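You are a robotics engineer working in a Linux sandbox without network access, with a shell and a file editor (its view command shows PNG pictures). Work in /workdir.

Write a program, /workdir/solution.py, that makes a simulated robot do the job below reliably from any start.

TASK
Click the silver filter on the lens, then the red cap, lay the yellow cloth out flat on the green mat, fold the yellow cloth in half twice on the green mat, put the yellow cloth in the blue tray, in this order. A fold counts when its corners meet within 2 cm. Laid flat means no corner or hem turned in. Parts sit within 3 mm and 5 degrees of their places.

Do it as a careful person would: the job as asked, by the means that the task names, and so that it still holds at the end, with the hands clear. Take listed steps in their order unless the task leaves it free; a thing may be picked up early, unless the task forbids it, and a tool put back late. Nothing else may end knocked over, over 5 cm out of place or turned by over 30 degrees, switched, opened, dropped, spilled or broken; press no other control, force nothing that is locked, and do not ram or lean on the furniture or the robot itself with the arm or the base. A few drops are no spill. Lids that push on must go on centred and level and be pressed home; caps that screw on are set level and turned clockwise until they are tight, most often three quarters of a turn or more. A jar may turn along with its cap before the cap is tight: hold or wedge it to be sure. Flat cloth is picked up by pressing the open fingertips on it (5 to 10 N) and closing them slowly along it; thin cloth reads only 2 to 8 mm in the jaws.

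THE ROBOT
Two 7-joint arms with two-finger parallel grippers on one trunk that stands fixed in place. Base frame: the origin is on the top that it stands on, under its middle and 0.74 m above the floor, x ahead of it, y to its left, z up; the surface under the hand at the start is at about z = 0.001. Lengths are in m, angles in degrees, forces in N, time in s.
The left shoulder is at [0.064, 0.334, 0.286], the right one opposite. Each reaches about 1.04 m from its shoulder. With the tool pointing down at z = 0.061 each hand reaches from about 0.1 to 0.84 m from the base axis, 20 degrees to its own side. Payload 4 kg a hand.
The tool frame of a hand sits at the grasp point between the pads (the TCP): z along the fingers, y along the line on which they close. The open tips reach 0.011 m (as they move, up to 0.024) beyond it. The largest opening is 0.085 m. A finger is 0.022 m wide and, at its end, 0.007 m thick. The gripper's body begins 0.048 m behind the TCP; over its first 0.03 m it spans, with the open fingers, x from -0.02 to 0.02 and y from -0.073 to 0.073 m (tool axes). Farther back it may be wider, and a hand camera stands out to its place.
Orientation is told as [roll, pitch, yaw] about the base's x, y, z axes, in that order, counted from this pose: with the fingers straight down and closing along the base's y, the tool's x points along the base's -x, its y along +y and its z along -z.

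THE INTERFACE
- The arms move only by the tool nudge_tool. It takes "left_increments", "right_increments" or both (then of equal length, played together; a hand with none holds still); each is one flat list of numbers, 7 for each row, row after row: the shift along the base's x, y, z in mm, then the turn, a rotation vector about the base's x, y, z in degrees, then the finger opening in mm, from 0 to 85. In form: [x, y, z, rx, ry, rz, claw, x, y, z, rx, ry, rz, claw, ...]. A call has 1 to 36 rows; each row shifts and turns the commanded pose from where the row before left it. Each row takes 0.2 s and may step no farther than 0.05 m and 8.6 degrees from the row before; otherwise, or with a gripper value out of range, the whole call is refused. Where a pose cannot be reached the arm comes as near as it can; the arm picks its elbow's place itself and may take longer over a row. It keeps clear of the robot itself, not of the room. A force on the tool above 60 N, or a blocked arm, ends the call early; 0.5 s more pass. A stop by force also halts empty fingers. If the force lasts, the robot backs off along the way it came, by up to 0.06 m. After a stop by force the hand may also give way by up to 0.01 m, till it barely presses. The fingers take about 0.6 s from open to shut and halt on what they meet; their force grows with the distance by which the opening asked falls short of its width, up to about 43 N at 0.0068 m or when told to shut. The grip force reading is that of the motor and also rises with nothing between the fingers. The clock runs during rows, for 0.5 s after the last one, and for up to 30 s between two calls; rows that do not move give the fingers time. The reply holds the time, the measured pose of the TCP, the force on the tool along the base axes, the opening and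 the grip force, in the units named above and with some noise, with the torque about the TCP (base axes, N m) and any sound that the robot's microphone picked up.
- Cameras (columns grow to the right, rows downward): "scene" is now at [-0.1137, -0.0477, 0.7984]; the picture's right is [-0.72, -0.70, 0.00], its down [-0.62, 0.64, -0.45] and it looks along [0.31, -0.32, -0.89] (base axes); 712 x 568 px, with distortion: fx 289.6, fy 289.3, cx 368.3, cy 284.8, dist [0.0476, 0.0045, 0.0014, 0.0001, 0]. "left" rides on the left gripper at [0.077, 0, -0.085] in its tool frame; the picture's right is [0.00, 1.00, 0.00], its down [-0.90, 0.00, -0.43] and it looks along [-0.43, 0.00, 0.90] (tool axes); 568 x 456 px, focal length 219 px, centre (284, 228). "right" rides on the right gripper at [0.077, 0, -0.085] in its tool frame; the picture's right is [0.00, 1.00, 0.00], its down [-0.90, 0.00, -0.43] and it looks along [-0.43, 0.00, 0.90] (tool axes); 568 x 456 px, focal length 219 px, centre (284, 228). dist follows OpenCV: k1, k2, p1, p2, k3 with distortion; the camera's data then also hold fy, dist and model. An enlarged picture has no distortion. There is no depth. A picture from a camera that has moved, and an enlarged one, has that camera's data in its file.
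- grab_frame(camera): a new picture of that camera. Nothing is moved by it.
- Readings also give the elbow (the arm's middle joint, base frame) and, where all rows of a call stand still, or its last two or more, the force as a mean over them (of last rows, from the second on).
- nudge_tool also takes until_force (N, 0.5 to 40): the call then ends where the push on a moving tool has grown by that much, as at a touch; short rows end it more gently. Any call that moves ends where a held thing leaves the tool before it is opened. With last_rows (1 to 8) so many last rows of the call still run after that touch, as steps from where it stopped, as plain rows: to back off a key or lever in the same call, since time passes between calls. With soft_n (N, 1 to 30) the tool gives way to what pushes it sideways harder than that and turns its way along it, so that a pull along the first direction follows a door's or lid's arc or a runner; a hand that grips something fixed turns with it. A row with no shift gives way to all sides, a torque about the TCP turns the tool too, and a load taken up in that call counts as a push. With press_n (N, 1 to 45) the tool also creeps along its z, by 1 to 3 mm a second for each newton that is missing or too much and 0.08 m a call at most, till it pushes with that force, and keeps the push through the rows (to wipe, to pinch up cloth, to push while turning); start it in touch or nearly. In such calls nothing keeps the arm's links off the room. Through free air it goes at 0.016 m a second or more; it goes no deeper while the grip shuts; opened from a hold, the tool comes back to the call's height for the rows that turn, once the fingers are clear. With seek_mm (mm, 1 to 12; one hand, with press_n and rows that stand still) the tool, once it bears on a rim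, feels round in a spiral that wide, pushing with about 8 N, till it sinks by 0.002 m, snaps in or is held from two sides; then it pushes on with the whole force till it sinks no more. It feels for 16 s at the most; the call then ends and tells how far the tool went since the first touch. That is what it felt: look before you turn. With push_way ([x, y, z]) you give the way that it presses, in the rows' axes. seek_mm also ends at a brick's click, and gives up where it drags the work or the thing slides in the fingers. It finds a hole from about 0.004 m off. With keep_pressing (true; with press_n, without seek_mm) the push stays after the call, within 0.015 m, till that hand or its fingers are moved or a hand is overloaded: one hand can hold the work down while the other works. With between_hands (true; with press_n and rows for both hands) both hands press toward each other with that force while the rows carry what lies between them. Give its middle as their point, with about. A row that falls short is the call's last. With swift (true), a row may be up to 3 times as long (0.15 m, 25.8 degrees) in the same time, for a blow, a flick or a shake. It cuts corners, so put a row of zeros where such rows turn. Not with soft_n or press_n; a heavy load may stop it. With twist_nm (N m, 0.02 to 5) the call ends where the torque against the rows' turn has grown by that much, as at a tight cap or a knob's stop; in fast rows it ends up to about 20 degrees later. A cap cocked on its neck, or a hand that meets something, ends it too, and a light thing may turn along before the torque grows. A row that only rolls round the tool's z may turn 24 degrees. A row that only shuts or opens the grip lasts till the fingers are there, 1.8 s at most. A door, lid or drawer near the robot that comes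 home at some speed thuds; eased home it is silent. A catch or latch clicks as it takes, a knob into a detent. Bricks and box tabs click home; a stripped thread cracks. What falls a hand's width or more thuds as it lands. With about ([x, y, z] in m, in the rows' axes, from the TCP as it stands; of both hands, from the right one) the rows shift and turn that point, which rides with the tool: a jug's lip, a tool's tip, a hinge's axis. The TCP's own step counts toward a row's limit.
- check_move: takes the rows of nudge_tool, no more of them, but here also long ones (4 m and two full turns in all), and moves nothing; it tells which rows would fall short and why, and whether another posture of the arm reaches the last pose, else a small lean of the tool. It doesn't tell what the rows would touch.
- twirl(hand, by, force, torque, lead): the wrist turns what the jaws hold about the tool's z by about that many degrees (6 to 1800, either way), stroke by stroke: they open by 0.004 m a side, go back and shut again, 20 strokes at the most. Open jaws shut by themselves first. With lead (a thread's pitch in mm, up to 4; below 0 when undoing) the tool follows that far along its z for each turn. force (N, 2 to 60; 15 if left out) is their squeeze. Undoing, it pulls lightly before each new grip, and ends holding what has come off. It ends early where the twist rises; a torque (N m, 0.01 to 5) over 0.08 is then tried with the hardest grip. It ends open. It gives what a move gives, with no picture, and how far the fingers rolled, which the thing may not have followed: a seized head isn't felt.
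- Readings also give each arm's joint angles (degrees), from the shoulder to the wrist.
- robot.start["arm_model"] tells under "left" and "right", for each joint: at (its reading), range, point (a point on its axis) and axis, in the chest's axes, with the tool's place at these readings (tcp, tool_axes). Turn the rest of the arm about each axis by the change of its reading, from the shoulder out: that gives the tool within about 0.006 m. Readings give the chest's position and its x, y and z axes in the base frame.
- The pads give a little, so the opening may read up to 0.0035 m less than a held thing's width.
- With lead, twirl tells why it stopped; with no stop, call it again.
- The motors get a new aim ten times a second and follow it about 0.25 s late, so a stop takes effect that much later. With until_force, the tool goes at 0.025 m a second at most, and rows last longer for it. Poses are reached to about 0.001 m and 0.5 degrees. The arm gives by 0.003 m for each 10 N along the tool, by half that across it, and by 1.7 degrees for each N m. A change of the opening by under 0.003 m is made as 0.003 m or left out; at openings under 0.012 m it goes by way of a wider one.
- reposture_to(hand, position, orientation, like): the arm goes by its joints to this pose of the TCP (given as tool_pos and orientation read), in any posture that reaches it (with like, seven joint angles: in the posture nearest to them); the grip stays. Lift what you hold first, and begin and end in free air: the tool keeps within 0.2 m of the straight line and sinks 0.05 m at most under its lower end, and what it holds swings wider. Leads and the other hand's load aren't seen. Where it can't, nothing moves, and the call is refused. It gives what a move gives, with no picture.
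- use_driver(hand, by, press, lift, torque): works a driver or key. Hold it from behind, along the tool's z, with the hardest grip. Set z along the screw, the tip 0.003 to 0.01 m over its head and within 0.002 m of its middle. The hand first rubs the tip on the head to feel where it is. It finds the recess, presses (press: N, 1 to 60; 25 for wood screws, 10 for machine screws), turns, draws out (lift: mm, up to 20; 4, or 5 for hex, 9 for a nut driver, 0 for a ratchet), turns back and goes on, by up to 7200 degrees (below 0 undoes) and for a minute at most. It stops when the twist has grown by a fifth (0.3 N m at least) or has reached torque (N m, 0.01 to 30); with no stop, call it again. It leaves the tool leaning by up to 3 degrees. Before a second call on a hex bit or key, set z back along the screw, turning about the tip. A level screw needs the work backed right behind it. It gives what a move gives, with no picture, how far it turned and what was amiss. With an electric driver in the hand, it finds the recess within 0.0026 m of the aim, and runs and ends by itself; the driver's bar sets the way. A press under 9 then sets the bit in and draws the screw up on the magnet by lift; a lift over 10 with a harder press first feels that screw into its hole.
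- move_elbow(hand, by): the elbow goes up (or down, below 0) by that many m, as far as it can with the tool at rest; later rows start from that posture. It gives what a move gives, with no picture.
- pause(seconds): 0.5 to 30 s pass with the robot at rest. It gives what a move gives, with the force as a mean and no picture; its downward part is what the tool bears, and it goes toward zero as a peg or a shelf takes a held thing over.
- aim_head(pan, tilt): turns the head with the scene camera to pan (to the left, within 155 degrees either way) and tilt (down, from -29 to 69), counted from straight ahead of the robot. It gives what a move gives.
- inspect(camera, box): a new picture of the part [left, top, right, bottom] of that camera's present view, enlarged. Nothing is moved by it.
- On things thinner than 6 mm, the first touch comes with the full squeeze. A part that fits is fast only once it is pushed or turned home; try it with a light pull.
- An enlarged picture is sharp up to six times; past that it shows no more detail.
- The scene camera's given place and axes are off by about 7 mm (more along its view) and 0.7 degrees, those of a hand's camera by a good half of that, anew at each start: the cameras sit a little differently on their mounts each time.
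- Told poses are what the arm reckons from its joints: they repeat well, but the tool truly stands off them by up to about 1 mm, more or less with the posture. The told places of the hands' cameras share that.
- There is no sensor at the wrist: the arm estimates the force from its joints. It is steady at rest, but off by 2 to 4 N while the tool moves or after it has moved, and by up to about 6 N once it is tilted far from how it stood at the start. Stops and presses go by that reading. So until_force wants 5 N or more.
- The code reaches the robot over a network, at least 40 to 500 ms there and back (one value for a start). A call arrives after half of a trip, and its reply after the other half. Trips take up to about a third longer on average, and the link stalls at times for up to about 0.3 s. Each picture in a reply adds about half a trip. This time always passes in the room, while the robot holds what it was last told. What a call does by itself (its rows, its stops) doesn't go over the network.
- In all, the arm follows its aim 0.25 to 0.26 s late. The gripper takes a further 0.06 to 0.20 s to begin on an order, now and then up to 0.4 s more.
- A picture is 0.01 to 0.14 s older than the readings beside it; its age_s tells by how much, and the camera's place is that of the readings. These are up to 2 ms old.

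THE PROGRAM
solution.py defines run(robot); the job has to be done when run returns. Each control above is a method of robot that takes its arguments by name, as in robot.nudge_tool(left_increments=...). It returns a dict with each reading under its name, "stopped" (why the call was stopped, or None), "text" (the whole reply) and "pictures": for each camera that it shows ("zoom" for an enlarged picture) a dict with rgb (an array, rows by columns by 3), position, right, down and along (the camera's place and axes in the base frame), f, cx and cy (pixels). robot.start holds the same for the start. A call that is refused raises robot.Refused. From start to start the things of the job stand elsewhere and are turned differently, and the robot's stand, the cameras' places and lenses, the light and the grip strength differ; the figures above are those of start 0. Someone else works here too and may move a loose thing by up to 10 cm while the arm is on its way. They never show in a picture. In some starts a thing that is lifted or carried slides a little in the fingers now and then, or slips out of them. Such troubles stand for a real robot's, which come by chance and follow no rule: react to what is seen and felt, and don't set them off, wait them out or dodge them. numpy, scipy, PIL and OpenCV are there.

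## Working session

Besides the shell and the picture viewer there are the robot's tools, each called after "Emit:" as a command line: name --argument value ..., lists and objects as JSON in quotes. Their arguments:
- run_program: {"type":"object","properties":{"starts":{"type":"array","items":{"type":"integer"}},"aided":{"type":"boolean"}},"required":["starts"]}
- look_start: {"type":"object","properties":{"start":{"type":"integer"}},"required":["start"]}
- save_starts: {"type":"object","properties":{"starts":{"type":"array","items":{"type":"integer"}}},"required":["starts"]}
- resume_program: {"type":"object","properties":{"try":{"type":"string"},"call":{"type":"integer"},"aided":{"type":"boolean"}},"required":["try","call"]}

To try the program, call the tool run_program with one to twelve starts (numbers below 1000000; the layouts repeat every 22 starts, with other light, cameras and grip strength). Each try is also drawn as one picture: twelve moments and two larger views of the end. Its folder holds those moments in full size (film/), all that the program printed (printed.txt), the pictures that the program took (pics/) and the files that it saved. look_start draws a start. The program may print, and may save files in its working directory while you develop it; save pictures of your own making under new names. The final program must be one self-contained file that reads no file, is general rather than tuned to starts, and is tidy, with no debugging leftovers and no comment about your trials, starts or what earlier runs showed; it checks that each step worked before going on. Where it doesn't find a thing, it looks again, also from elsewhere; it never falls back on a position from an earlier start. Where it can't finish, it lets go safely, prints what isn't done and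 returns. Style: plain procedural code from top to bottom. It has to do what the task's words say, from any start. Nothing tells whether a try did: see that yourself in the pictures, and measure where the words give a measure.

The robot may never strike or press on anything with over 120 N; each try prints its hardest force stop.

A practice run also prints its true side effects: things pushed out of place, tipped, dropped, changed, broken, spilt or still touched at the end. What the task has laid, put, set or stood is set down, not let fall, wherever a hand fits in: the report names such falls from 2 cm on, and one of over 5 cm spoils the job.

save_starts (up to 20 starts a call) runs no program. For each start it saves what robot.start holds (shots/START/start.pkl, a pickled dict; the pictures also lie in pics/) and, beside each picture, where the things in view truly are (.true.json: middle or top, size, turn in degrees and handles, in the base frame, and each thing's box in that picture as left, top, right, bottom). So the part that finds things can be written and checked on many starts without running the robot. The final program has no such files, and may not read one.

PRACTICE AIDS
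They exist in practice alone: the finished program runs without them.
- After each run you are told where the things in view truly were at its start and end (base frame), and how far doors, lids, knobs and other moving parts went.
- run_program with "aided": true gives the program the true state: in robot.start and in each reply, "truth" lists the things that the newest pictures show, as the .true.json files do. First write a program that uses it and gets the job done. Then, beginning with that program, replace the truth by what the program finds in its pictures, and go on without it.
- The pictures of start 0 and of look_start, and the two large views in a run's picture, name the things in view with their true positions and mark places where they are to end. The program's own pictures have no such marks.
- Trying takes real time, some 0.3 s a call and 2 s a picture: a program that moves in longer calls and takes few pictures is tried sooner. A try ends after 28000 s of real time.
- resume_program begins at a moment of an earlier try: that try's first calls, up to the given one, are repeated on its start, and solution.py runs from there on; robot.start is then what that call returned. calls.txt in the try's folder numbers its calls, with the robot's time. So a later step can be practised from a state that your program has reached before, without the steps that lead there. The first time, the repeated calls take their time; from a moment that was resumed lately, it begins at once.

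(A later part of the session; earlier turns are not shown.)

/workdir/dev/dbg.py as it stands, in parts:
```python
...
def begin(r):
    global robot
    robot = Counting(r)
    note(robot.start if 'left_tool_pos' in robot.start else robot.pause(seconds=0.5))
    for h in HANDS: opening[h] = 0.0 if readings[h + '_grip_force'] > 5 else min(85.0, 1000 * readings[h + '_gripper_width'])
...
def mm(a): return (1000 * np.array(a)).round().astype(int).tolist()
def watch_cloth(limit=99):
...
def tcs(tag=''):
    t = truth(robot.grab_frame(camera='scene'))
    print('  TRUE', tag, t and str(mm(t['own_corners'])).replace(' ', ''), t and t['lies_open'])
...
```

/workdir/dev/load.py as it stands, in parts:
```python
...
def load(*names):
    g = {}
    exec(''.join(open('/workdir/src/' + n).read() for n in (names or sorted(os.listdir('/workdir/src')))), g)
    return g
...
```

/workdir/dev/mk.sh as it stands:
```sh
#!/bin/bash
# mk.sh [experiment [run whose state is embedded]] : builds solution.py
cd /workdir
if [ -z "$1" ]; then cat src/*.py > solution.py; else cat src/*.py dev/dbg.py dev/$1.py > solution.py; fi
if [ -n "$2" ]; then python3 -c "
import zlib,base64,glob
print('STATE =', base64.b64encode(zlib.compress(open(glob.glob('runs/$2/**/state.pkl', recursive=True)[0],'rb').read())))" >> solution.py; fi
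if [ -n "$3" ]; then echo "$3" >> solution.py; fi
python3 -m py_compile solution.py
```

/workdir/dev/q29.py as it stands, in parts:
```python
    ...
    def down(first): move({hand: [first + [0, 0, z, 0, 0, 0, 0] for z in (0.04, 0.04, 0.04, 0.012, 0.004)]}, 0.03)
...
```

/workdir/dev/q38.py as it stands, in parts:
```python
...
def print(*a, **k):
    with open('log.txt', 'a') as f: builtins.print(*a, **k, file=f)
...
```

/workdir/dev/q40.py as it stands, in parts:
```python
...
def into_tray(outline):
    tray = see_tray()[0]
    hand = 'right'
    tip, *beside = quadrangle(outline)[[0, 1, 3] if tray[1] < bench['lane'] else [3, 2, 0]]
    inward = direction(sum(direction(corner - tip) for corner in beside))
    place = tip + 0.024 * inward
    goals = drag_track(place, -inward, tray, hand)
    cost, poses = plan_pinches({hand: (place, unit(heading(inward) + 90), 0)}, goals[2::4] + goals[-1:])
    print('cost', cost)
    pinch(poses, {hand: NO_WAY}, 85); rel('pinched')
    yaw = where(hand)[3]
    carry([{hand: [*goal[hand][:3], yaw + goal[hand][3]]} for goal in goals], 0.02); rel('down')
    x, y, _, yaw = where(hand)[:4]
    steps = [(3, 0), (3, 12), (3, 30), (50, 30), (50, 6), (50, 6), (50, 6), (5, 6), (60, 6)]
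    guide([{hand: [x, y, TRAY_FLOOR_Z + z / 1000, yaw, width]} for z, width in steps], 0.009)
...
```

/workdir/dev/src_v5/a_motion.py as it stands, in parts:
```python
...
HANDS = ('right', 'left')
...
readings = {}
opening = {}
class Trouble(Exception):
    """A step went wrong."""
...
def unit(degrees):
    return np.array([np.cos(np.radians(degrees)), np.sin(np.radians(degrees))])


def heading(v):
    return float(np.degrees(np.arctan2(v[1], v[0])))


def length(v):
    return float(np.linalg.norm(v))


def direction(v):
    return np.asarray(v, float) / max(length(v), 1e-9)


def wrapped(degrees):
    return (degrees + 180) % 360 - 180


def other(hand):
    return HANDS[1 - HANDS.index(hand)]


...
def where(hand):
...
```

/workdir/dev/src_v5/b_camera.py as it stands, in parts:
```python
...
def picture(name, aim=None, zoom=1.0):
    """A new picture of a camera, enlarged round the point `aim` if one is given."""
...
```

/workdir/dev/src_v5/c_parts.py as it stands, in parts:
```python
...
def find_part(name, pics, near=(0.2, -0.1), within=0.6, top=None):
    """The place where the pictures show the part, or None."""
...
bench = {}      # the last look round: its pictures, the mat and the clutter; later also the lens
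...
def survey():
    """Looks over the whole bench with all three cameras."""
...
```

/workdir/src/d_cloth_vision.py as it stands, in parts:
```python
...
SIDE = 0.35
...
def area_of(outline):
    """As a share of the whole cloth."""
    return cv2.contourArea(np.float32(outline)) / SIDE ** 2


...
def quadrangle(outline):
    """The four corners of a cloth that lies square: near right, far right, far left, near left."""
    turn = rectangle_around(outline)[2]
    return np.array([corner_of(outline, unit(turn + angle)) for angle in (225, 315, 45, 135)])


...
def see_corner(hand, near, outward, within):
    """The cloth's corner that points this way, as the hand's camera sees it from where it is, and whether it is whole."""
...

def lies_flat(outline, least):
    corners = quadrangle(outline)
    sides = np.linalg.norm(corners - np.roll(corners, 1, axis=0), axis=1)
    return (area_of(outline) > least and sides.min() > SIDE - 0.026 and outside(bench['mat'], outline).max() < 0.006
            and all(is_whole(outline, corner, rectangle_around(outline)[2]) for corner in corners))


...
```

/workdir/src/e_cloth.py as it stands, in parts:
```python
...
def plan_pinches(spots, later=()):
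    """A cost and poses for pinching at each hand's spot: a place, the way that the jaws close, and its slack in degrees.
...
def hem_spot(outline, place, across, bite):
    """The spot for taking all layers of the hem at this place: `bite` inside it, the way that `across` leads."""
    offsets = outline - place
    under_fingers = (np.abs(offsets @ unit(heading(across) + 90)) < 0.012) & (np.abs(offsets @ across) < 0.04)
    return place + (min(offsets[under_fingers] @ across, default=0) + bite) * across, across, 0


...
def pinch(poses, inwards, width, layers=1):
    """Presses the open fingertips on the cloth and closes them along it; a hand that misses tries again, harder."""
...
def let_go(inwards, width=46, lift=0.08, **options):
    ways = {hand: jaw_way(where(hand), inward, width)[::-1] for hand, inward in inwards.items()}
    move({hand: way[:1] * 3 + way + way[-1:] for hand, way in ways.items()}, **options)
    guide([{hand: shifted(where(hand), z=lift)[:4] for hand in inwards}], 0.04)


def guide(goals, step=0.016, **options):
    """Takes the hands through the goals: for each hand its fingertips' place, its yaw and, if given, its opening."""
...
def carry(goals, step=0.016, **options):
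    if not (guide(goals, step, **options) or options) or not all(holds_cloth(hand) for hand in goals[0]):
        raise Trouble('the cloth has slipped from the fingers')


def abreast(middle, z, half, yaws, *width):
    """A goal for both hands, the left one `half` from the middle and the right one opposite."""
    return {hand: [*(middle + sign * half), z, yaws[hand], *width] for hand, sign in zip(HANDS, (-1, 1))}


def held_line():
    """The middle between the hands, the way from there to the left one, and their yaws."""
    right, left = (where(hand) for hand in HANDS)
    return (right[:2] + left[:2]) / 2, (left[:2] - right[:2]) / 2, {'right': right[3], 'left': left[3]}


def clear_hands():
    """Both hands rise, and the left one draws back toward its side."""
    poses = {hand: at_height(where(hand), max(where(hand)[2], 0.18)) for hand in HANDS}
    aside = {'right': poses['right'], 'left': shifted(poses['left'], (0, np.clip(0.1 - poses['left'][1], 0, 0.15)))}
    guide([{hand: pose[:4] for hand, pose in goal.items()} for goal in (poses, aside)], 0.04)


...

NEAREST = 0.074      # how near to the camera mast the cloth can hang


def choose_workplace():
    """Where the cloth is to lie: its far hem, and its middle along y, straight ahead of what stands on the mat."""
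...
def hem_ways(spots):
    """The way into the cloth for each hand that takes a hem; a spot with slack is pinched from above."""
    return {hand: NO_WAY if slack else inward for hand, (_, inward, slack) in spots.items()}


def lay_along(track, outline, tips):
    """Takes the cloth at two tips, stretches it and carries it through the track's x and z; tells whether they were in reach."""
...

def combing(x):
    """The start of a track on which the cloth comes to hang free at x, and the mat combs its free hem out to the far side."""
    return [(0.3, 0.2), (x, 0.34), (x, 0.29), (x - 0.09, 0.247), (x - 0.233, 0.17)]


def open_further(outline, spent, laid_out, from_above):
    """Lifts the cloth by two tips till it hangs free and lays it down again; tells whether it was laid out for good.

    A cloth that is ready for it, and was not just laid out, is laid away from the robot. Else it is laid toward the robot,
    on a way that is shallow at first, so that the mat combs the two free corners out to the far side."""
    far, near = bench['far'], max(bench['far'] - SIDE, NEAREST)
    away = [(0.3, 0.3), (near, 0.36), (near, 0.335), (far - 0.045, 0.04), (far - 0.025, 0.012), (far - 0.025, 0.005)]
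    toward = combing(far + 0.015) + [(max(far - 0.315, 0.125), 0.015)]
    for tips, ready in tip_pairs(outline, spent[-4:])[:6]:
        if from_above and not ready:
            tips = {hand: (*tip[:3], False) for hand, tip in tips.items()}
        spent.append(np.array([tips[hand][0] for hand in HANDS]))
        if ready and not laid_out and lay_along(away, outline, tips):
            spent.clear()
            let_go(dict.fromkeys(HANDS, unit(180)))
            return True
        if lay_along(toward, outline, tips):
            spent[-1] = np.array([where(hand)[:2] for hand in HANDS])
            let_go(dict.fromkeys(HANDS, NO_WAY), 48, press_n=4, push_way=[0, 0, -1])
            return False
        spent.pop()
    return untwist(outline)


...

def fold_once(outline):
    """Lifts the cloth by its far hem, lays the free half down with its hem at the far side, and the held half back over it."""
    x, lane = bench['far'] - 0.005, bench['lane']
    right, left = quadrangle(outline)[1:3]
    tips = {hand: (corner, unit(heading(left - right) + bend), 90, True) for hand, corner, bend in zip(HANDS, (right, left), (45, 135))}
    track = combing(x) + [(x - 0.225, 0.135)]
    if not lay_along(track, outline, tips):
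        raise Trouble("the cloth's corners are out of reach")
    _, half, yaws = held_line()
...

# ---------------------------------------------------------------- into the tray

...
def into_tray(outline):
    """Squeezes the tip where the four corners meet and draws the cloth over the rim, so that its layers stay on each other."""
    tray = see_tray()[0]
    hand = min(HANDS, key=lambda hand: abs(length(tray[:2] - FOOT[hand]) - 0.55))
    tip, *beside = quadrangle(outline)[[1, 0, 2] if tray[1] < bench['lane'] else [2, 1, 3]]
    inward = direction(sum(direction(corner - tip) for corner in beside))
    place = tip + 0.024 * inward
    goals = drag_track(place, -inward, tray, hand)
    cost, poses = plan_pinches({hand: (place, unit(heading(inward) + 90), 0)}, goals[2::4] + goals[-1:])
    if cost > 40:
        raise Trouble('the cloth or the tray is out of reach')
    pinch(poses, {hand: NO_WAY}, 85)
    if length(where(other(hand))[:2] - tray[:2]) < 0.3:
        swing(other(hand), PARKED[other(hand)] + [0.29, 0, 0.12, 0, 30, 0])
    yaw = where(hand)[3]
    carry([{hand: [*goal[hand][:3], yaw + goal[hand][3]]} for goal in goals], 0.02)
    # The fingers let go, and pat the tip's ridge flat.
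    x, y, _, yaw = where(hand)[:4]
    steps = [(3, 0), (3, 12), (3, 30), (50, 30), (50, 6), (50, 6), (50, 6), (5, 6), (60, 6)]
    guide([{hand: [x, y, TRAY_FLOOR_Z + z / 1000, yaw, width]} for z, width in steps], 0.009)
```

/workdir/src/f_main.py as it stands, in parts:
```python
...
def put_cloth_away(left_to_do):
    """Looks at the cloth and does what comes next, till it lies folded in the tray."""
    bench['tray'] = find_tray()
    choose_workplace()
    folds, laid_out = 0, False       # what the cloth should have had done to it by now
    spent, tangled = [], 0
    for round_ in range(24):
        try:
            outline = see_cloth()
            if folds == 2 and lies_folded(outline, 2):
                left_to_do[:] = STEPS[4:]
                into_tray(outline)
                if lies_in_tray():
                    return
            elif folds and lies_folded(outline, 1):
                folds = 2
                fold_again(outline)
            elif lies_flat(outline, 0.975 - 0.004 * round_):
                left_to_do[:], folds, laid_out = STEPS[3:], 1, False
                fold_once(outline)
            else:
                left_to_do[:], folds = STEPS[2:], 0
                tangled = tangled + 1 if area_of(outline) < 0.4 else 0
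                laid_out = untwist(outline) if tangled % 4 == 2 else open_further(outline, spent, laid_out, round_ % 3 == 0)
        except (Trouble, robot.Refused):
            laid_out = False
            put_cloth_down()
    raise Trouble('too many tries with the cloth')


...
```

Emit:
resume_program --try "108_start10" --call 96 --aided true

```text
start 10: the program ran to its end; ended at 485 s after 113 calls; force stops 0; side effects: lens cloth is still touched; picture: runs/115_start10/film.png
truly, at the start (base frame, m): zoom lens middle [0.255, -0.07, 0.033], turned -179.0 degrees; silver filter middle [0.011, -0.098, 0.012], turned 156.0 degrees; red cap middle [0.167, 0.002, 0.007], turned 136.0 degrees; yellow cloth middle [0.239, -0.358, 0.012], its own corners [[0.098, -0.435, 0.015], [0.244, -0.572, 0.003], [0.32, -0.267, 0.003], [0.307, -0.163, 0.01]], 43% lying open; green mat top [0.228, -0.38, 0.002], turned 90.0 degrees; lens tray top [0.137, -0.777, 0.004], turned -89.0 degrees; white stock carton middle [0.558, -0.55, 0.038], turned -84.0 degrees; dusting brush middle [0.549, -0.431, 0.004], turned -65.0 degrees; dust blower middle [0.568, -0.32, 0.063], turned 90.0 degrees; white stock carton middle [0.57, -0.628, 0.038], turned -93.0 degrees; white stock carton middle [0.558, -0.706, 0.038], turned -88.0 degrees; white stock carton middle [0.563, -0.19, 0.03], turned -86.0 degrees; white stock carton middle [0.57, -0.784, 0.038], turned -99.0 degrees
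truly, at the end (base frame, m): zoom lens middle [0.255, -0.07, 0.033], turned -179.0 degrees; silver filter middle [0.011, -0.098, 0.012], turned 156.0 degrees; red cap middle [0.167, 0.002, 0.007], turned 136.0 degrees; yellow cloth middle [0.383, -0.316, 0.033], its own corners [[0.477, -0.203, 0.004], [0.48, -0.219, 0.006], [0.462, -0.312, 0.105], [0.457, -0.313, 0.101]], 28% lying open; green mat top [0.228, -0.38, 0.002], turned 90.0 degrees; lens tray top [0.137, -0.777, 0.004], turned -89.0 degrees; dust blower middle [0.568, -0.32, 0.063], turned 90.0 degrees; white stock carton middle [0.563, -0.19, 0.03], turned -86.0 degrees; dusting brush middle [0.549, -0.431, 0.004], turned -65.0 degrees; white stock carton middle [0.558, -0.55, 0.038], turned -84.0 degrees; white stock carton middle [0.57, -0.628, 0.038], turned -93.0 degrees; white stock carton middle [0.558, -0.706, 0.038], turned -88.0 degrees
strip:-513,4|-512,3(1) 
hang:-151,20|-135,15(15) -60,322:-203,4|-171,3(32) -150,278:-207,7|-183,3(23) -245,190:-211,9|-191,6(19) back:-211,9|-192,7(18) 
hang:-148,18|-129,14(18) 30,330:-145,7|-137,3(7) -40,325:-164,8|-152,3(12) -100,300:-185,4|-167,3(17) -180,245:-191,7|-175,5(16) -245,170:-195,8|-179,7(16) back:-195,8|-179,7(16) 
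hang:-144,18|-128,13(15) 30,290:-141,4|-131,5(9) -60,247:-141,6|-131,7(9) -203,170:-140,6|-128,7(12) -245,165:-174,6|-163,7(10) back:-174,6|-163,7(10) 
hang:-140,20|-130,13(10) -60,285:-144,4|-130,4(13) -40,318:-150,6|-136,3(13) -100,305:-207,3|-189,3(17) -180,245:-206,5|-188,4(17) -245,170:-208,6|-192,4(15) back:-209,6|-192,4(16) 
hang:-144,19|-126,13(17) end:-176,6|-166,7(9) back:-176,6|-166,7(9) 
hang:-137,18|-120,12(17) -60,285:-141,4|-125,3(15) -170,235:-166,6|-150,4(16) -245,170:-175,6|-163,6(11) back:-175,6|-163,6(11) 
hang:-138,18|-126,11(12) -60,285:-141,4|-127,4(13) -170,235:-166,5|-152,5(14) -130,290:-197,3|-183,3(14) -245,170:-201,5|-188,5(13) back:-201,5|-188,5(13) 
hang:-142,18|-124,12(17) end:-219,6|-202,5(16) back:-219,6|-203,4(15)
```

```bash
cd /workdir; cp -r src dev/src_v6; python3 - <<'EOF'
import re
p='src/e_cloth.py'; s=open(p).read()
a=s.index('def combing(x):'); b=s.index('def open_further(')
s=s[:a]+s[b:]
s=s.replace('''NEAREST = 0.074      # how near to the camera mast the cloth can hang
''','''NEAREST = 0.074      # how near to the camera mast the cloth can hang
# The held hem's way, as distance ahead and height: the cloth comes to hang free, and the mat combs its other hem forward.
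COMBING = [(-0.15, 0.2), (0, 0.34), (-0.005, 0.29), (-0.09, 0.247), (-0.233, 0.17)]
''')
s=s.replace("toward = combing(far + 0.015) + [(max(far - 0.315, 0.125), 0.015)]","toward = [(far + 0.015 + ahead, z) for ahead, z in COMBING] + [(max(far - 0.315, 0.125), 0.015)]")
a=s.index('def fold_once(outline):'); b=s.index('# ---------------------------------------------------------------- into the tray')
s=s[:a]+'''def follow(origin, way, steps, hem=None):
    """Goals that take the held hem through steps of distance ahead, height and, if given, opening; `hem` turns it."""
    _, half, yaws = held_line()
    turn = 0 if hem is None else wrapped(heading(hem) - heading(half))
    half, yaws = length(half) * unit(heading(half) + turn), {hand: yaw + turn for hand, yaw in yaws.items()}
    return [abreast(origin + ahead * way, z, half, yaws, *width) for ahead, z, *width in steps]


def fold_back(origin, way, span):
    """With the free half combed out toward `origin`: lays the held hem back over it, corner on corner, and pats it down."""
    across = direction(held_line()[1])
    for tries_left in reversed(range(3)):
        carry(follow(origin, way, [(-0.225, 0.135), (-0.15, 0.105)]))
        ends = {hand: see_corner(hand, origin + sign * span / 2 * across, way + sign * across, 0.07)
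                for hand, sign in zip(HANDS, (-1, 1))}
        hem = ends['left'][0] - ends['right'][0]
        if all(whole for _, whole in ends.values()) and length(hem) > span - 0.01 and abs(hem @ way) < 0.12 * span or not tries_left:
            break
        carry(follow(origin, way, [(-0.1, 0.3)] + COMBING[1:]))

    way = direction(way - (way @ direction(hem)) * direction(hem))
    landing = ends['right'][0] + hem / 2 - 0.024 * way
    carry(follow(landing, way, [(-0.07, 0.085), (-0.015, 0.03), (0, 0.016)], hem))
    let_go(dict.fromkeys(HANDS, -way), lift=0.025)
    guide(follow(landing, way, [(0.012, z, 6) for z in (0.035, 0.035, 0.035, 0.016, 0.004, 0.004, 0.04)]), 0.006)
    clear_hands()


def fold_once(outline):
    """Lifts the cloth by its far hem, lays the free half down with its hem at the far side, and the held half back over it."""
    origin = np.array([min(bench['far'] - 0.005, 0.445), bench['lane']])
    right, left = quadrangle(outline)[1:3]
    tips = {hand: (corner, unit(heading(left - right) + bend), 90, True) for hand, corner, bend in zip(HANDS, (right, left), (45, 135))}
    if not lay_along([(origin[0] + ahead, z) for ahead, z in COMBING], outline, tips):
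        raise Trouble("the cloth's corners are out of reach")
    fold_back(origin, unit(0), SIDE)


def fold_again(outline):
    """Folds the strip in the same way, by both layers of its end away from the tray."""
    side = np.sign(bench['lane'] - bench['tray'][1])
    near, far = quadrangle(outline)[[3, 2] if side > 0 else [0, 1]]
    origin, span, along = (near + far) / 2, length(far - near), direction(far - near)
    way = side * unit(heading(along) + 90)
    spots = {hand: hem_spot(outline, origin + sign * 0.06 * along, -way, 0.046) for hand, sign in zip(HANDS, (-1, 1))}
    cost, poses = plan_pinches(spots)
    if cost > 40:
        raise Trouble("the cloth's corners are out of reach")
    pinch(poses, hem_ways(spots), 54, 2)
    carry(follow(origin, way, [(-0.08, 0.03)] + COMBING))
    fold_back(origin, way, span)


'''+s[b:]
s=s.replace('''    """Squeezes the tip where the four corners meet and draws the cloth over the rim, so that its layers stay on each other."""''','''    """Pinches the tip where the two folds cross and draws the cloth over the rim, so that its layers stay on each other."""''')
s=s.replace("quadrangle(outline)[[1, 0, 2] if tray[1] < bench['lane'] else [2, 1, 3]]","quadrangle(outline)[[0, 1, 3] if tray[1] < bench['lane'] else [3, 2, 0]]")
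open(p,'w').write(s)
p='src/d_cloth_vision.py'; s=open(p).read()
s=s.replace('''def lies_flat(outline, least):
''','''def lies_flat(outline, slack):
    """Whether the whole cloth shows, on the mat; `slack` is the share by which waves may shorten it."""
''').replace("area_of(outline) > least and sides.min() > SIDE - 0.026 and","area_of(outline) > 1 - slack and sides.min() > SIDE * (0.99 - slack) and")
open(p,'w').write(s)
p='src/f_main.py'; s=open(p).read()
s=s.replace("lies_flat(outline, 0.975 - 0.004 * round_)","lies_flat(outline, 0.025 + 0.002 * round_)")
open(p,'w').write(s)
EOF
cat dev/q38.py; cat dev/lg.py; cat dev/fs.py; cat dev/m1.py; cat dev/states.py
```

```text
import builtins, sys
def print(*a, **k):
    with open('log.txt', 'a') as f: builtins.print(*a, **k, file=f)
_guide = guide
def guide(goals, *a, **k):
    f = sys._getframe(1); n = f.f_code.co_name; L = f.f_locals
    if n == 'fold_again':
        tcs('landed'); [picture(h, where(h)[:3], 2) for h in HANDS]
        print('  HANDS', str([mm(where(h)[:2]) for h in HANDS] + [mm(L['ends'][h]) for h in HANDS] + [mm(L['way'])]).replace(' ', ''))
    if n == 'fold_once': tcs('released')
    if n == 'into_tray': tcs('down')
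    r = _guide(goals, *a, **k)
    if n == 'fold_again': tcs('released'); [picture(h, [*L['ends'][h], 0], 2) for h in HANDS]
    return r
_let_go = let_go
def let_go(inw, *a, **k):
    f = sys._getframe(2); L = f.f_locals
    if f.f_code.co_name == 'fold_once':
        tcs('landed'); [picture(h, where(h)[:3], 2) for h in HANDS]
        print('  HANDS', str([mm(where(h)[:2]) for h in HANDS] + [mm(L['ends'][h][0]) for h in HANDS] + [mm(L['way'])]).replace(' ', ''))
    _let_go(inw, *a, **k)
def run(r):
    begin(r); watch_cloth(LIMIT)
    _l = lies_in_tray
    def l(): print('  1 lies_in_tray', _l()); return True
    globals()['lies_in_tray'] = l
    _f = lies_folded
    def lf(o, n):
        ok = _f(o, n)
        if n == 2 and not ok and area_of(o) < 0.35: print('  rejected'); return True
        return ok
    globals()['lies_folded'] = lf
    try:
        survey(); bench['lens'] = find_part('lens', bench['pics'])
        put_cloth_away([])
    except KeyError: print('LIMIT')
    tcs('end')
import sys,glob,re,ast,numpy as np,itertools,os
def gaps(C,pairs): 
    C=np.array(C); return '%d/%d'%(max(np.linalg.norm((C[i]-C[j])[:2]) for i,j in pairs),max(np.linalg.norm(C[i]-C[j]) for i,j in pairs))
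def g(C,op):
    if op is None: return ''
    if op<0.33: return gaps(C,list(itertools.combinations(range(4),2)))
    if 0.45<op<0.56: return min((gaps(C,p) for p in ([(0,1),(2,3)],[(0,3),(1,2)])),key=lambda s:int(s.split('/')[0]))
    return ''
for R in sorted(glob.glob('/workdir/runs/%s_*'%sys.argv[1]),key=lambda r:int(r.split('start')[1])):
    f=R+'/log.txt'; out=[]
    if not os.path.exists(f): f=R+'/printed.txt'
    for l in open(f):
        l=l.strip()
        m=re.search(r'see_cloth (#\d+ )?\(a([\d.]+),\[.*?\],(.*)\)$',l)
        if m:
            t=ast.literal_eval(m[3]); out.append('%s%s'%((m[1] or '').strip()+':',m[2][:4])+(('<%s>'%g(t[1],t[0])).replace('<>','') if t else '')); continue
        m=re.match(r'TRUE (\w+) (\S+) (\S+)',l)
        if m and m[1] in ('landed','released','pinched','hanging','laid','down'): continue
        if m: out.append(m[1]+('<%s>'%g(ast.literal_eval(m[2]),float(m[3])) if m[2]!='None' else '?')); continue
        m=re.match(r'(draw_open|lay_out|fold|into_tray|untwist) \[.*?\] (.*)',l)
        if m: out.append(m[1][0].upper()+re.sub(r'\[\d+(, \d+)?\]| ','',m[2])[:90].replace("miss['left']",'ml').replace("miss['right']",'mr').replace("miss['right','left']",'mb')); continue
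        if l.startswith(('HANDS','TRUE [')): continue
        if l.startswith('!'):
            if "['heard: snap']" in l: continue
            out.append('!{'+re.sub(r'stopped in row|; the commanded.*|hand|the ','',l[l.index('['):])[2:90].strip()+'}'); continue
        if 'click_on' in l: out.append(l.split()[2][0]+l.split()[3]); continue
        out.append('{'+re.sub(r'\[\(\[.*','',l)[:100]+'}')
    print(R.split('start')[1]+'|',' '.join(out))
import sys,glob,re,ast,numpy as np
# per fold: corners relative to the right hand's landing place: (ahead, aside, z)
for R in sorted(glob.glob('/workdir/runs/%s_*'%sys.argv[1]),key=lambda r:int(r.split('start')[1])):
    L=[l.strip() for l in open(R+'/log.txt')]
    for i,l in enumerate(L):
        if not l.startswith('HANDS'): continue
        hr,hl,er,el,way=map(np.array,ast.literal_eval(l.split()[1])); way=way/1000
        second=abs(way[1])>0.7
        if second!=(sys.argv[2]=='2'): continue
        h,e=(hr,er) if hr[0]<hl[0] or not second else (hl,el)
        side=np.array([-way[1],way[0]]); side*=np.sign(side@(hr+hl-2*h))
        st=[]
        for m in L[i-1:]:
            q=re.match(r'TRUE (\w+) (\[\S+)',m) or re.search(r'(see_cloth).*,(\[\[.*\]\])\)\)',m)
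            if q: st.append((q[1],np.array(ast.literal_eval(q[2]))))
            if 'see_cloth' in m: break
        ref=st[0][1]; order=np.argsort(ref[:,2])
        o=ref[order[0],:2] if second else e
        print(R.split('start')[1].ljust(2),'hand %d seen %d,%d'%((h-o)@way,(e-o)@way,(e-o)@side),end=' ')
        for n,C in st:
            idx=range(4) if second else [k for k in range(4) if np.linalg.norm(ref[k,:2]-e)<120]
            print('|',n[0],' '.join('%d,%d,%d'%((C[k,:2]-o)@way,(C[k,:2]-o)@side,C[k,2]) for k in idx),end=' ')
        print()
import sys; sys.path.insert(0,'/workdir/dev')
from mock import *
S=setup(sys.argv[1]); S.scene_zoom=lambda *a:0; S.see_corner=lambda h,n,*a:(n,True); l=S.bench['lane']; f=S.bench['far']; print(l,f,S.bench['mat'],S.bench['lens'])
S.see_tray=lambda:(S.bench['tray'],0)
S.fold_once(box(f-0.352,f,l-0.176,l+0.176)); print()
f=f-0.015
S.fold_again(box(f-0.17,f+0.006,l-0.176,l+0.176)); print()
S.into_tray(box(f-0.17,f+0.006,l-0.04,l+0.136) if l<-0.2 else box(f-0.17,f+0.006,l-0.136,l+0.04))
# states.py RUN_startN ... : appends a STATES table to solution.py
import sys,zlib,base64,pickle
T=[]
for r in sys.argv[1:]:
    b,m=pickle.load(open('/workdir/runs/%s/state.pkl'%r,'rb')); b.pop('views',0); b.pop('scene',0); T.append((b,m))
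open('/workdir/solution.py','a').write('\nSTATES = %r\n'%base64.b64encode(zlib.compress(pickle.dumps(T))))
```

```bash
cd /workdir; python3 - <<'EOF'
import json,glob
for s in range(22):
    f=glob.glob(f'shots/{s}/**/*.true.json',recursive=True)
    T={}
    for g in f:
        d=json.load(open(g)); d=d if isinstance(d,list) else d.get('truth',d.get('things'))
        for t in d: T[t['name']]=t
    def c(n): 
        t=T.get(n); 
        return None if not t else [round(v*1000) for v in (t.get('centre') or t.get('top'))[:2]]
    print(s,'lens',c('zoom lens'),'filter',c('silver filter'),'cap',c('red cap'),'mat',c('green mat'),'tray',c('lens tray'))
EOF
```

```text
0 lens [356, -72] filter [258, -94] cap [36, -140] mat [228, -430] tray [140, -830]
1 lens [279, -128] filter [104, -129] cap [191, -51] mat [228, -430] tray [116, -829]
2 lens [224, -127] filter [352, -70] cap [133, -30] mat [228, -430] tray [195, -834]
3 lens [227, -59] filter [128, -99] cap [20, -126] mat [228, -430] tray [145, -835]
4 lens [31, -120] filter [328, -86] cap [101, -37] mat [228, -430] tray [108, -834]
5 lens [299, -83] filter [148, -71] cap [52, -103] mat [228, -430] tray [142, -843]
6 lens [150, -25] filter [165, -125] cap [10, -111] mat [228, -430] tray [104, -839]
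7 lens [348, -41] filter [174, -42] cap [83, -83] mat [228, -380] tray [158, -793]
8 lens [320, -108] filter [175, -77] cap [33, -103] mat [228, -430] tray [244, -833]
9 lens [220, -100] filter [315, -89] cap [56, -96] mat [228, -430] tray [137, -838]
10 lens [255, -70] filter [11, -98] cap [167, 2] mat [228, -380] tray [137, -777]
11 lens [290, -135] filter [143, -120] cap [167, 17] mat [228, -430] tray [160, -837]
12 lens [211, -22] filter [109, 15] cap [30, -94] mat [228, -380] tray [116, -776]
13 lens [218, -102] filter [383, -82] cap [118, -20] mat [228, -430] tray [142, -832]
14 lens [224, -127] filter [390, -61] cap [77, -94] mat [228, -430] tray [168, -824]
15 lens [247, -45] filter [51, 86] cap [146, 46] mat [228, -330] tray [156, -736]
16 lens [327, -115] filter [238, -57] cap [63, -83] mat [228, -430] tray [140, -829]
17 lens [316, -112] filter [220, -70] cap [136, -69] mat [228, -430] tray [256, -835]
18 lens [270, 1] filter [131, 46] cap [123, -33] mat [228, -330] tray [137, -740]
19 lens [258, -101] filter [188, -49] cap [19, -102] mat [228, -430] tray [148, -835]
20 lens [355, -100] filter [73, -121] cap [182, -106] mat [228, -430] tray [130, -835]
21 lens [221, -414] filter [351, -466] cap [262, -517] mat [172, -70] tray [306, 344]
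```

```bash
cd /workdir; cat dev/mock.py; ls -d runs/1{05,08,12}_* | tr '\n' ' '; ls -d runs/*start21; dev/mk.sh; for r in 112_start11; do python3 dev/m1.py $r; done
```

```text
# kinematic stand-in for quick checks of motion code
import numpy as np, pickle, sys
from scipy.spatial.transform import Rotation as R
class Mock:
    class Refused(Exception): pass
    def __init__(s, S):
        s.S = S; s.t = 0; s.p = {}; s.R = {}; s.w = dict(left=85., right=85.); s.q = {}
        for h in S.HANDS: s.put(h, S.PARKED[h])
        s.start = s.reply()
    def put(s, h, pose):
        A = s.S.tool_axes(pose); s.R[h] = A; s.p[h] = pose[:3] - 0.024 * A[:, 2]; s.q[h] = s.S.elbow_up_joints(h, pose)
    def reply(s):
        r = dict(time=round(s.t, 1), stopped=None, text='', pictures={})
        for h in s.p:
            r[h + '_tool_pos'] = list(s.p[h]); r[h + '_orientation'] = list(R.from_matrix(s.R[h] @ s.S.DOWN).as_euler('xyz', True))
            r[h + '_gripper_width'] = max(s.w[h] / 1000, 0.004); r[h + '_grip_force'] = 0; r[h + '_force'] = [0, 0, 0]
            r[h + '_joint angles'] = s.q[h]; s.S.readings.update(r); pose = s.S.where(h)
            s.q[h] = s.S.elbow_up_joints(h, pose); r[h + '_joint angles'] = s.q[h]; r[h + '_elbow'] = s.S.arm_points(h, pose)[1]
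        return r
    def nudge_tool(s, **k):
        for h in s.p:
            rows = np.reshape(k.get(h + '_increments', []), (-1, 7))
            for row in rows:
                assert np.linalg.norm(row[:3]) <= 50 and np.linalg.norm(row[3:6]) <= 8.6 and 0 <= row[6] <= 85, row
                s.p[h] = s.p[h] + row[:3] / 1000; s.R[h] = R.from_rotvec(row[3:6], degrees=True).as_matrix() @ s.R[h]; s.w[h] = row[6]
            s.t += 0.1 * len(rows)
        r = s.reply(); S = s.S
        print('   mock', [np.round(S.where(h) * [1000, 1000, 1000, 1, 1, 1]).astype(int).tolist() + [int(s.w[h])] for h in S.HANDS], 'strain %.1f' % np.sum(S.strains({h: S.where(h) for h in S.HANDS}, S.surroundings()) ** 2))
        return r
    def reposture_to(s, hand, position, orientation, like):
        s.p[hand] = np.array(position); s.R[hand] = R.from_euler('xyz', orientation, degrees=True).as_matrix() @ s.S.DOWN; s.q[hand] = like
        return s.reply()
    def move_elbow(s, **k): return s.reply()
    def pause(s, **k): return s.reply()
    def grab_frame(s, **k): return s.reply()
def setup(run):
    sys.path.insert(0, '/workdir'); import solution as S
    b, m = pickle.load(open('/workdir/runs/%s/state.pkl' % run, 'rb')); S.bench.update(b, pics=[])
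    S.robot = Mock(S); S.note(S.robot.start); S.opening.update(left=85, right=85); S.cloth_has_moved = lambda: False; S.picture = lambda *a: None; S.print = print
    return S
def box(x0, x1, y0, y1):
    P = np.array([[x0, y0], [x1, y0], [x1, y1], [x0, y1], [x0, y0]])
    return np.vstack([np.linspace(a, b, int(1000 * np.linalg.norm(b - a)), endpoint=False) for a, b in zip(P, P[1:])])
runs/105_start1 runs/105_start13 runs/105_start14 runs/105_start16 runs/105_start19 runs/105_start21 runs/105_start3 runs/105_start4 runs/105_start5 runs/105_start7 runs/105_start8 runs/105_start9 runs/108_start0 runs/108_start1 runs/108_start10 runs/108_start11 runs/108_start12 runs/108_start13 runs/108_start16 runs/108_start2 runs/108_start21 runs/108_start4 runs/108_start6 runs/108_start8 runs/112_start0 runs/112_start1 runs/112_start10 runs/112_start11 runs/112_start12 runs/112_start15 runs/112_start17 runs/112_start2 runs/112_start21 runs/112_start4 runs/112_start6 runs/112_start8 runs/003_start21
runs/037_start21
runs/039_start21
runs/040_start21
runs/044_start21
runs/047_start21
runs/052_start21
runs/055_start21
runs/067_start21
runs/082_start21
runs/083_start21
runs/100_start21
runs/101_start21
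runs/102_start21
runs/105_start21
runs/108_start21
runs/112_start21
-0.39075 0.4689750103318997 [ 0.22927359 -0.43050918  0.08827606  0.51940284  0.53950785] [ 0.29075 -0.13575]
   mock [[437, -539, 72, 90, 0, 0, 48], [437, -243, 72, 90, 0, 0, 48]] strain 0.0
   mock [[459, -539, 3, 90, -1, 0, 44], [459, -243, 3, 90, -1, 0, 44]] strain 0.4
   mock [[437, -539, 5, 90, -3, 0, 0], [437, -243, 5, 90, -3, 0, 0]] strain 0.0
   mock [[437, -539, 80, 90, 0, 0, 0], [437, -243, 80, 90, 0, 0, 0]] strain 0.0
   mock [[383, -537, 261, 90, 0, 0, 0], [383, -245, 261, 90, 2, -3, 0]] strain 0.0
   mock [[212, -537, 170, 90, 0, 0, 0], [212, -245, 170, 90, 0, 0, 0]] strain 0.0
   mock [[295, -537, 105, 90, 0, 0, 0], [295, -245, 105, 90, 0, 0, 0]] strain 0.0
   mock [[421, -537, 16, 90, 0, 0, 0], [421, -245, 16, 90, 0, 0, 0]] strain 0.0
   mock [[444, -537, 14, 90, 0, 0, 46], [444, -245, 14, 90, 0, 0, 46]] strain 0.0
   mock [[444, -537, 39, 90, 0, 0, 46], [444, -245, 39, 90, 0, 0, 46]] strain 0.0
   mock [[433, -537, 40, 90, 0, 0, 6], [433, -245, 40, 90, 0, 0, 6]] strain 0.0
   mock [[433, -537, 180, 90, 0, 0, 6], [433, -95, 180, 90, 0, 0, 6]] strain 0.0

   mock [[312, -261, 72, 360, 0, 0, 48], [432, -261, 72, 180, 0, 0, 48]] strain 2.8
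   mock [[312, -234, 2, 360, 0, -2, 54], [432, -234, 2, 180, 0, -2, 54]] strain 3.9
   mock [[312, -261, 6, 360, 0, -5, 0], [432, -261, 6, 180, 0, -5, 0]] strain 3.3
   mock [[312, -234, 283, 360, 8, 4, 0], [432, -234, 283, 180, -3, -11, 0]] strain 0.1
   mock [[312, -448, 170, 346, 10, -18, 0], [432, -448, 170, 179, 5, -33, 0]] strain 0.1
   mock [[312, -365, 105, 344, 7, -2, 0], [432, -365, 105, 178, 0, -18, 0]] strain 0.1
   mock [[312, -239, 16, 342, 3, 4, 0], [432, -239, 16, 174, 0, -8, 0]] strain 0.5
   mock [[312, -216, 14, 342, 3, 4, 46], [432, -216, 14, 174, 0, -8, 46]] strain 0.9
   mock [[312, -216, 39, 338, 4, 7, 46], [432, -216, 39, 173, -3, -5, 46]] strain 0.1
   mock [[312, -227, 40, 336, 5, 4, 6], [432, -227, 40, 172, -3, -5, 6]] strain 0.1
   mock [[312, -227, 180, 336, 0, 0, 6], [432, -77, 180, 172, 0, 0, 6]] strain 0.0

   mock [[301, -414, 72, 225, 0, 0, 48], [330, 280, 330, 90, 0, 0, 6]] strain 0.0
   mock [[301, -414, -8, 225, 0, 0, 85], [330, 280, 330, 90, 0, 0, 6]] strain 0.0
   mock [[301, -414, 5, 225, 0, 0, 0], [330, 280, 330, 90, 0, 0, 6]] strain 0.0
   mock [[93, -899, 12, 232, 0, 0, 0], [330, 280, 330, 90, 0, 0, 6]] strain 0.0
   mock [[93, -899, 64, 232, 0, 0, 6], [330, 280, 330, 90, 0, 0, 6]] strain 0.0
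```

```bash
cd /workdir; python3 - <<'EOF'
p='src/e_cloth.py'; s=open(p).read()
a=s.index('def follow('); b=s.index('def fold_back(')
s=s[:a]+'''def follow(origin, way, steps):
    """Goals that take the held hem, square to `way`, through steps of distance ahead, height and, if given, opening."""
    _, half, yaws = held_line()
    half = length(half) * direction(half - (half @ way) * way)
    yaws = {hand: yaw + wrapped(2 * (heading(half) - yaw)) / 2 for hand, yaw in yaws.items()}
    return [abreast(origin + ahead * way, z, half, yaws, *width) for ahead, z, *width in steps]


'''+s[b:]
s=s.replace("(0, 0.016)], hem))","(0, 0.016)]))")
s=s.replace("across = direction(held_line()[1])\n","across = np.sign(held_line()[1] @ unit(heading(way) + 90)) * unit(heading(way) + 90)\n")
open(p,'w').write(s)
EOF
sed -i 's/^f=f-0.015/f=min(f-0.005,0.445)+0.006/' dev/m1.py
dev/mk.sh; for r in 112_start11 112_start21; do python3 dev/m1.py $r | tail -19; done
```

```text
   mock [[433, -537, 180, 90, 0, 0, 6], [433, -95, 180, 90, 0, 0, 6]] strain 0.0

   mock [[309, -261, 72, 360, 0, 0, 48], [429, -261, 72, 180, 0, 0, 48]] strain 2.7
   mock [[309, -234, 2, 360, 0, -2, 54], [429, -234, 2, 180, 0, -2, 54]] strain 3.8
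   mock [[309, -261, 6, 360, 0, -5, 0], [429, -261, 6, 180, 0, -5, 0]] strain 3.1
   mock [[309, -234, 283, 360, 8, 3, 0], [429, -234, 283, 180, -3, -11, 0]] strain 0.1
   mock [[309, -448, 170, 347, 10, -19, 0], [429, -448, 170, 179, 4, -33, 0]] strain 0.1
   mock [[309, -365, 105, 355, 7, -9, 0], [429, -365, 105, 179, -2, -19, 0]] strain 0.1
   mock [[309, -239, 16, 359, 4, 0, 0], [429, -239, 16, 181, -2, -3, 0]] strain 1.0
   mock [[309, -216, 14, 359, 4, 0, 46], [429, -216, 14, 181, -2, -3, 46]] strain 3.2
   mock [[309, -216, 39, 356, 3, 8, 46], [429, -216, 39, 181, -5, -4, 46]] strain 0.8
   mock [[309, -227, 40, 358, 2, 10, 6], [429, -227, 40, 179, -4, -9, 6]] strain 0.2
   mock [[309, -227, 180, 358, 0, 0, 6], [429, -77, 180, 179, 0, 0, 6]] strain 0.0

   mock [[298, -414, 72, 225, 0, 0, 48], [330, 280, 330, 90, 0, 0, 6]] strain 0.0
   mock [[298, -414, -8, 225, 0, 0, 85], [330, 280, 330, 90, 0, 0, 6]] strain 0.0
   mock [[298, -414, 5, 225, 0, 0, 0], [330, 280, 330, 90, 0, 0, 6]] strain 0.0
   mock [[93, -899, 12, 232, 0, 0, 0], [330, 280, 330, 90, 0, 0, 6]] strain 0.0
   mock [[93, -899, 64, 232, 0, 0, 6], [330, 280, 330, 90, 0, 0, 6]] strain 0.0
   mock [[407, -151, 180, 270, 0, 0, 6], [407, 141, 180, 90, 0, 0, 6]] strain 0.0

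   mock [[276, -135, 72, 360, 6, 0, 48], [418, -135, 70, 180, -12, 0, 48]] strain 0.0
   mock [[283, -162, 2, 360, 6, 2, 54], [403, -162, 2, 180, -12, 2, 54]] strain 0.7
   mock [[283, -135, 6, 360, 6, 5, 0], [403, -135, 6, 180, -12, 5, 0]] strain 0.0
   mock [[283, -162, 283, 360, 7, 1, 0], [403, -162, 283, 180, -6, -2, 0]] strain 0.1
   mock [[283, 52, 170, 360, 7, 0, 0], [403, 52, 170, 180, -7, 0, 0]] strain 0.1
   mock [[283, -31, 105, 360, 7, 0, 0], [403, -31, 105, 180, -7, 0, 0]] strain 0.1
   mock [[283, -157, 16, 360, 7, 0, 0], [403, -157, 16, 180, -7, 0, 0]] strain 0.1
   mock [[283, -180, 14, 360, 7, 0, 46], [403, -180, 14, 180, -7, 0, 46]] strain 7.4
   mock [[283, -180, 39, 360, 7, -1, 46], [403, -180, 39, 180, -7, 0, 46]] strain 0.1
   mock [[283, -169, 40, 360, 7, 0, 6], [403, -169, 40, 180, -7, 0, 6]] strain 0.1
   mock [[283, -169, 180, 360, 0, 0, 6], [403, -19, 180, 180, 0, 0, 6]] strain 0.0

   mock [[272, 18, 72, 315, 0, 0, 48], [330, 280, 330, 90, 0, 0, 6]] strain 0.0
   mock [[272, 18, -8, 315, 0, 0, 85], [330, 280, 330, 90, 0, 0, 6]] strain 0.0
   mock [[272, 18, 5, 315, 0, 0, 0], [330, 280, 330, 90, 0, 0, 6]] strain 0.0
   mock [[362, 409, 12, 240, 5, 15, 0], [620, 280, 450, 90, 30, 0, 6]] strain 0.0
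   mock [[362, 409, 64, 240, 6, 15, 6], [620, 280, 450, 90, 30, 0, 6]] strain 0.0
```

```bash
cd /workdir; cat > dev/q42.py <<'EOF'
import builtins, sys
def print(*a, **k):
    with open('log.txt', 'a') as f: builtins.print(*a, **k, file=f)
_let_go = let_go
def let_go(inw, *a, **k):
    f = sys._getframe(2); L = f.f_locals
    if f.f_code.co_name == 'fold_back':
        tcs('landed')
        print('  HANDS', str([mm(where(h)[:2]) for h in HANDS] + [mm(L['ends'][h][0]) for h in HANDS] + [mm(L['way'])]).replace(' ', ''), [round(1e4 * readings[h + '_gripper_width']) for h in HANDS], 'tries', 3 - L['tries_left'])
    _let_go(inw, *a, **k)
_clear = clear_hands
def clear_hands():
    f = sys._getframe(1); L = f.f_locals
    if f.f_code.co_name == 'fold_back' and L['span'] < 0.3: [picture(h, [*L['ends'][h][0], 0], 2) for h in HANDS]
    _clear()
def run(r):
    begin(r); watch_cloth(LIMIT)
    _l = lies_in_tray
    def l(): print('  1 lies_in_tray', _l()); return True
    globals()['lies_in_tray'] = l
    _f = lies_folded
    def lf(o, n):
        ok = _f(o, n)
        if n == 2 and not ok and area_of(o) < 0.35: print('  rejected'); return True
        return ok
    globals()['lies_folded'] = lf
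    try:
        survey(); bench['lens'] = find_part('lens', bench['pics'])
        put_cloth_away([])
    except KeyError: print('LIMIT')
    tcs('end')
EOF
dev/mk.sh q42 "" "LIMIT=9"
```

```text
(no output)
```

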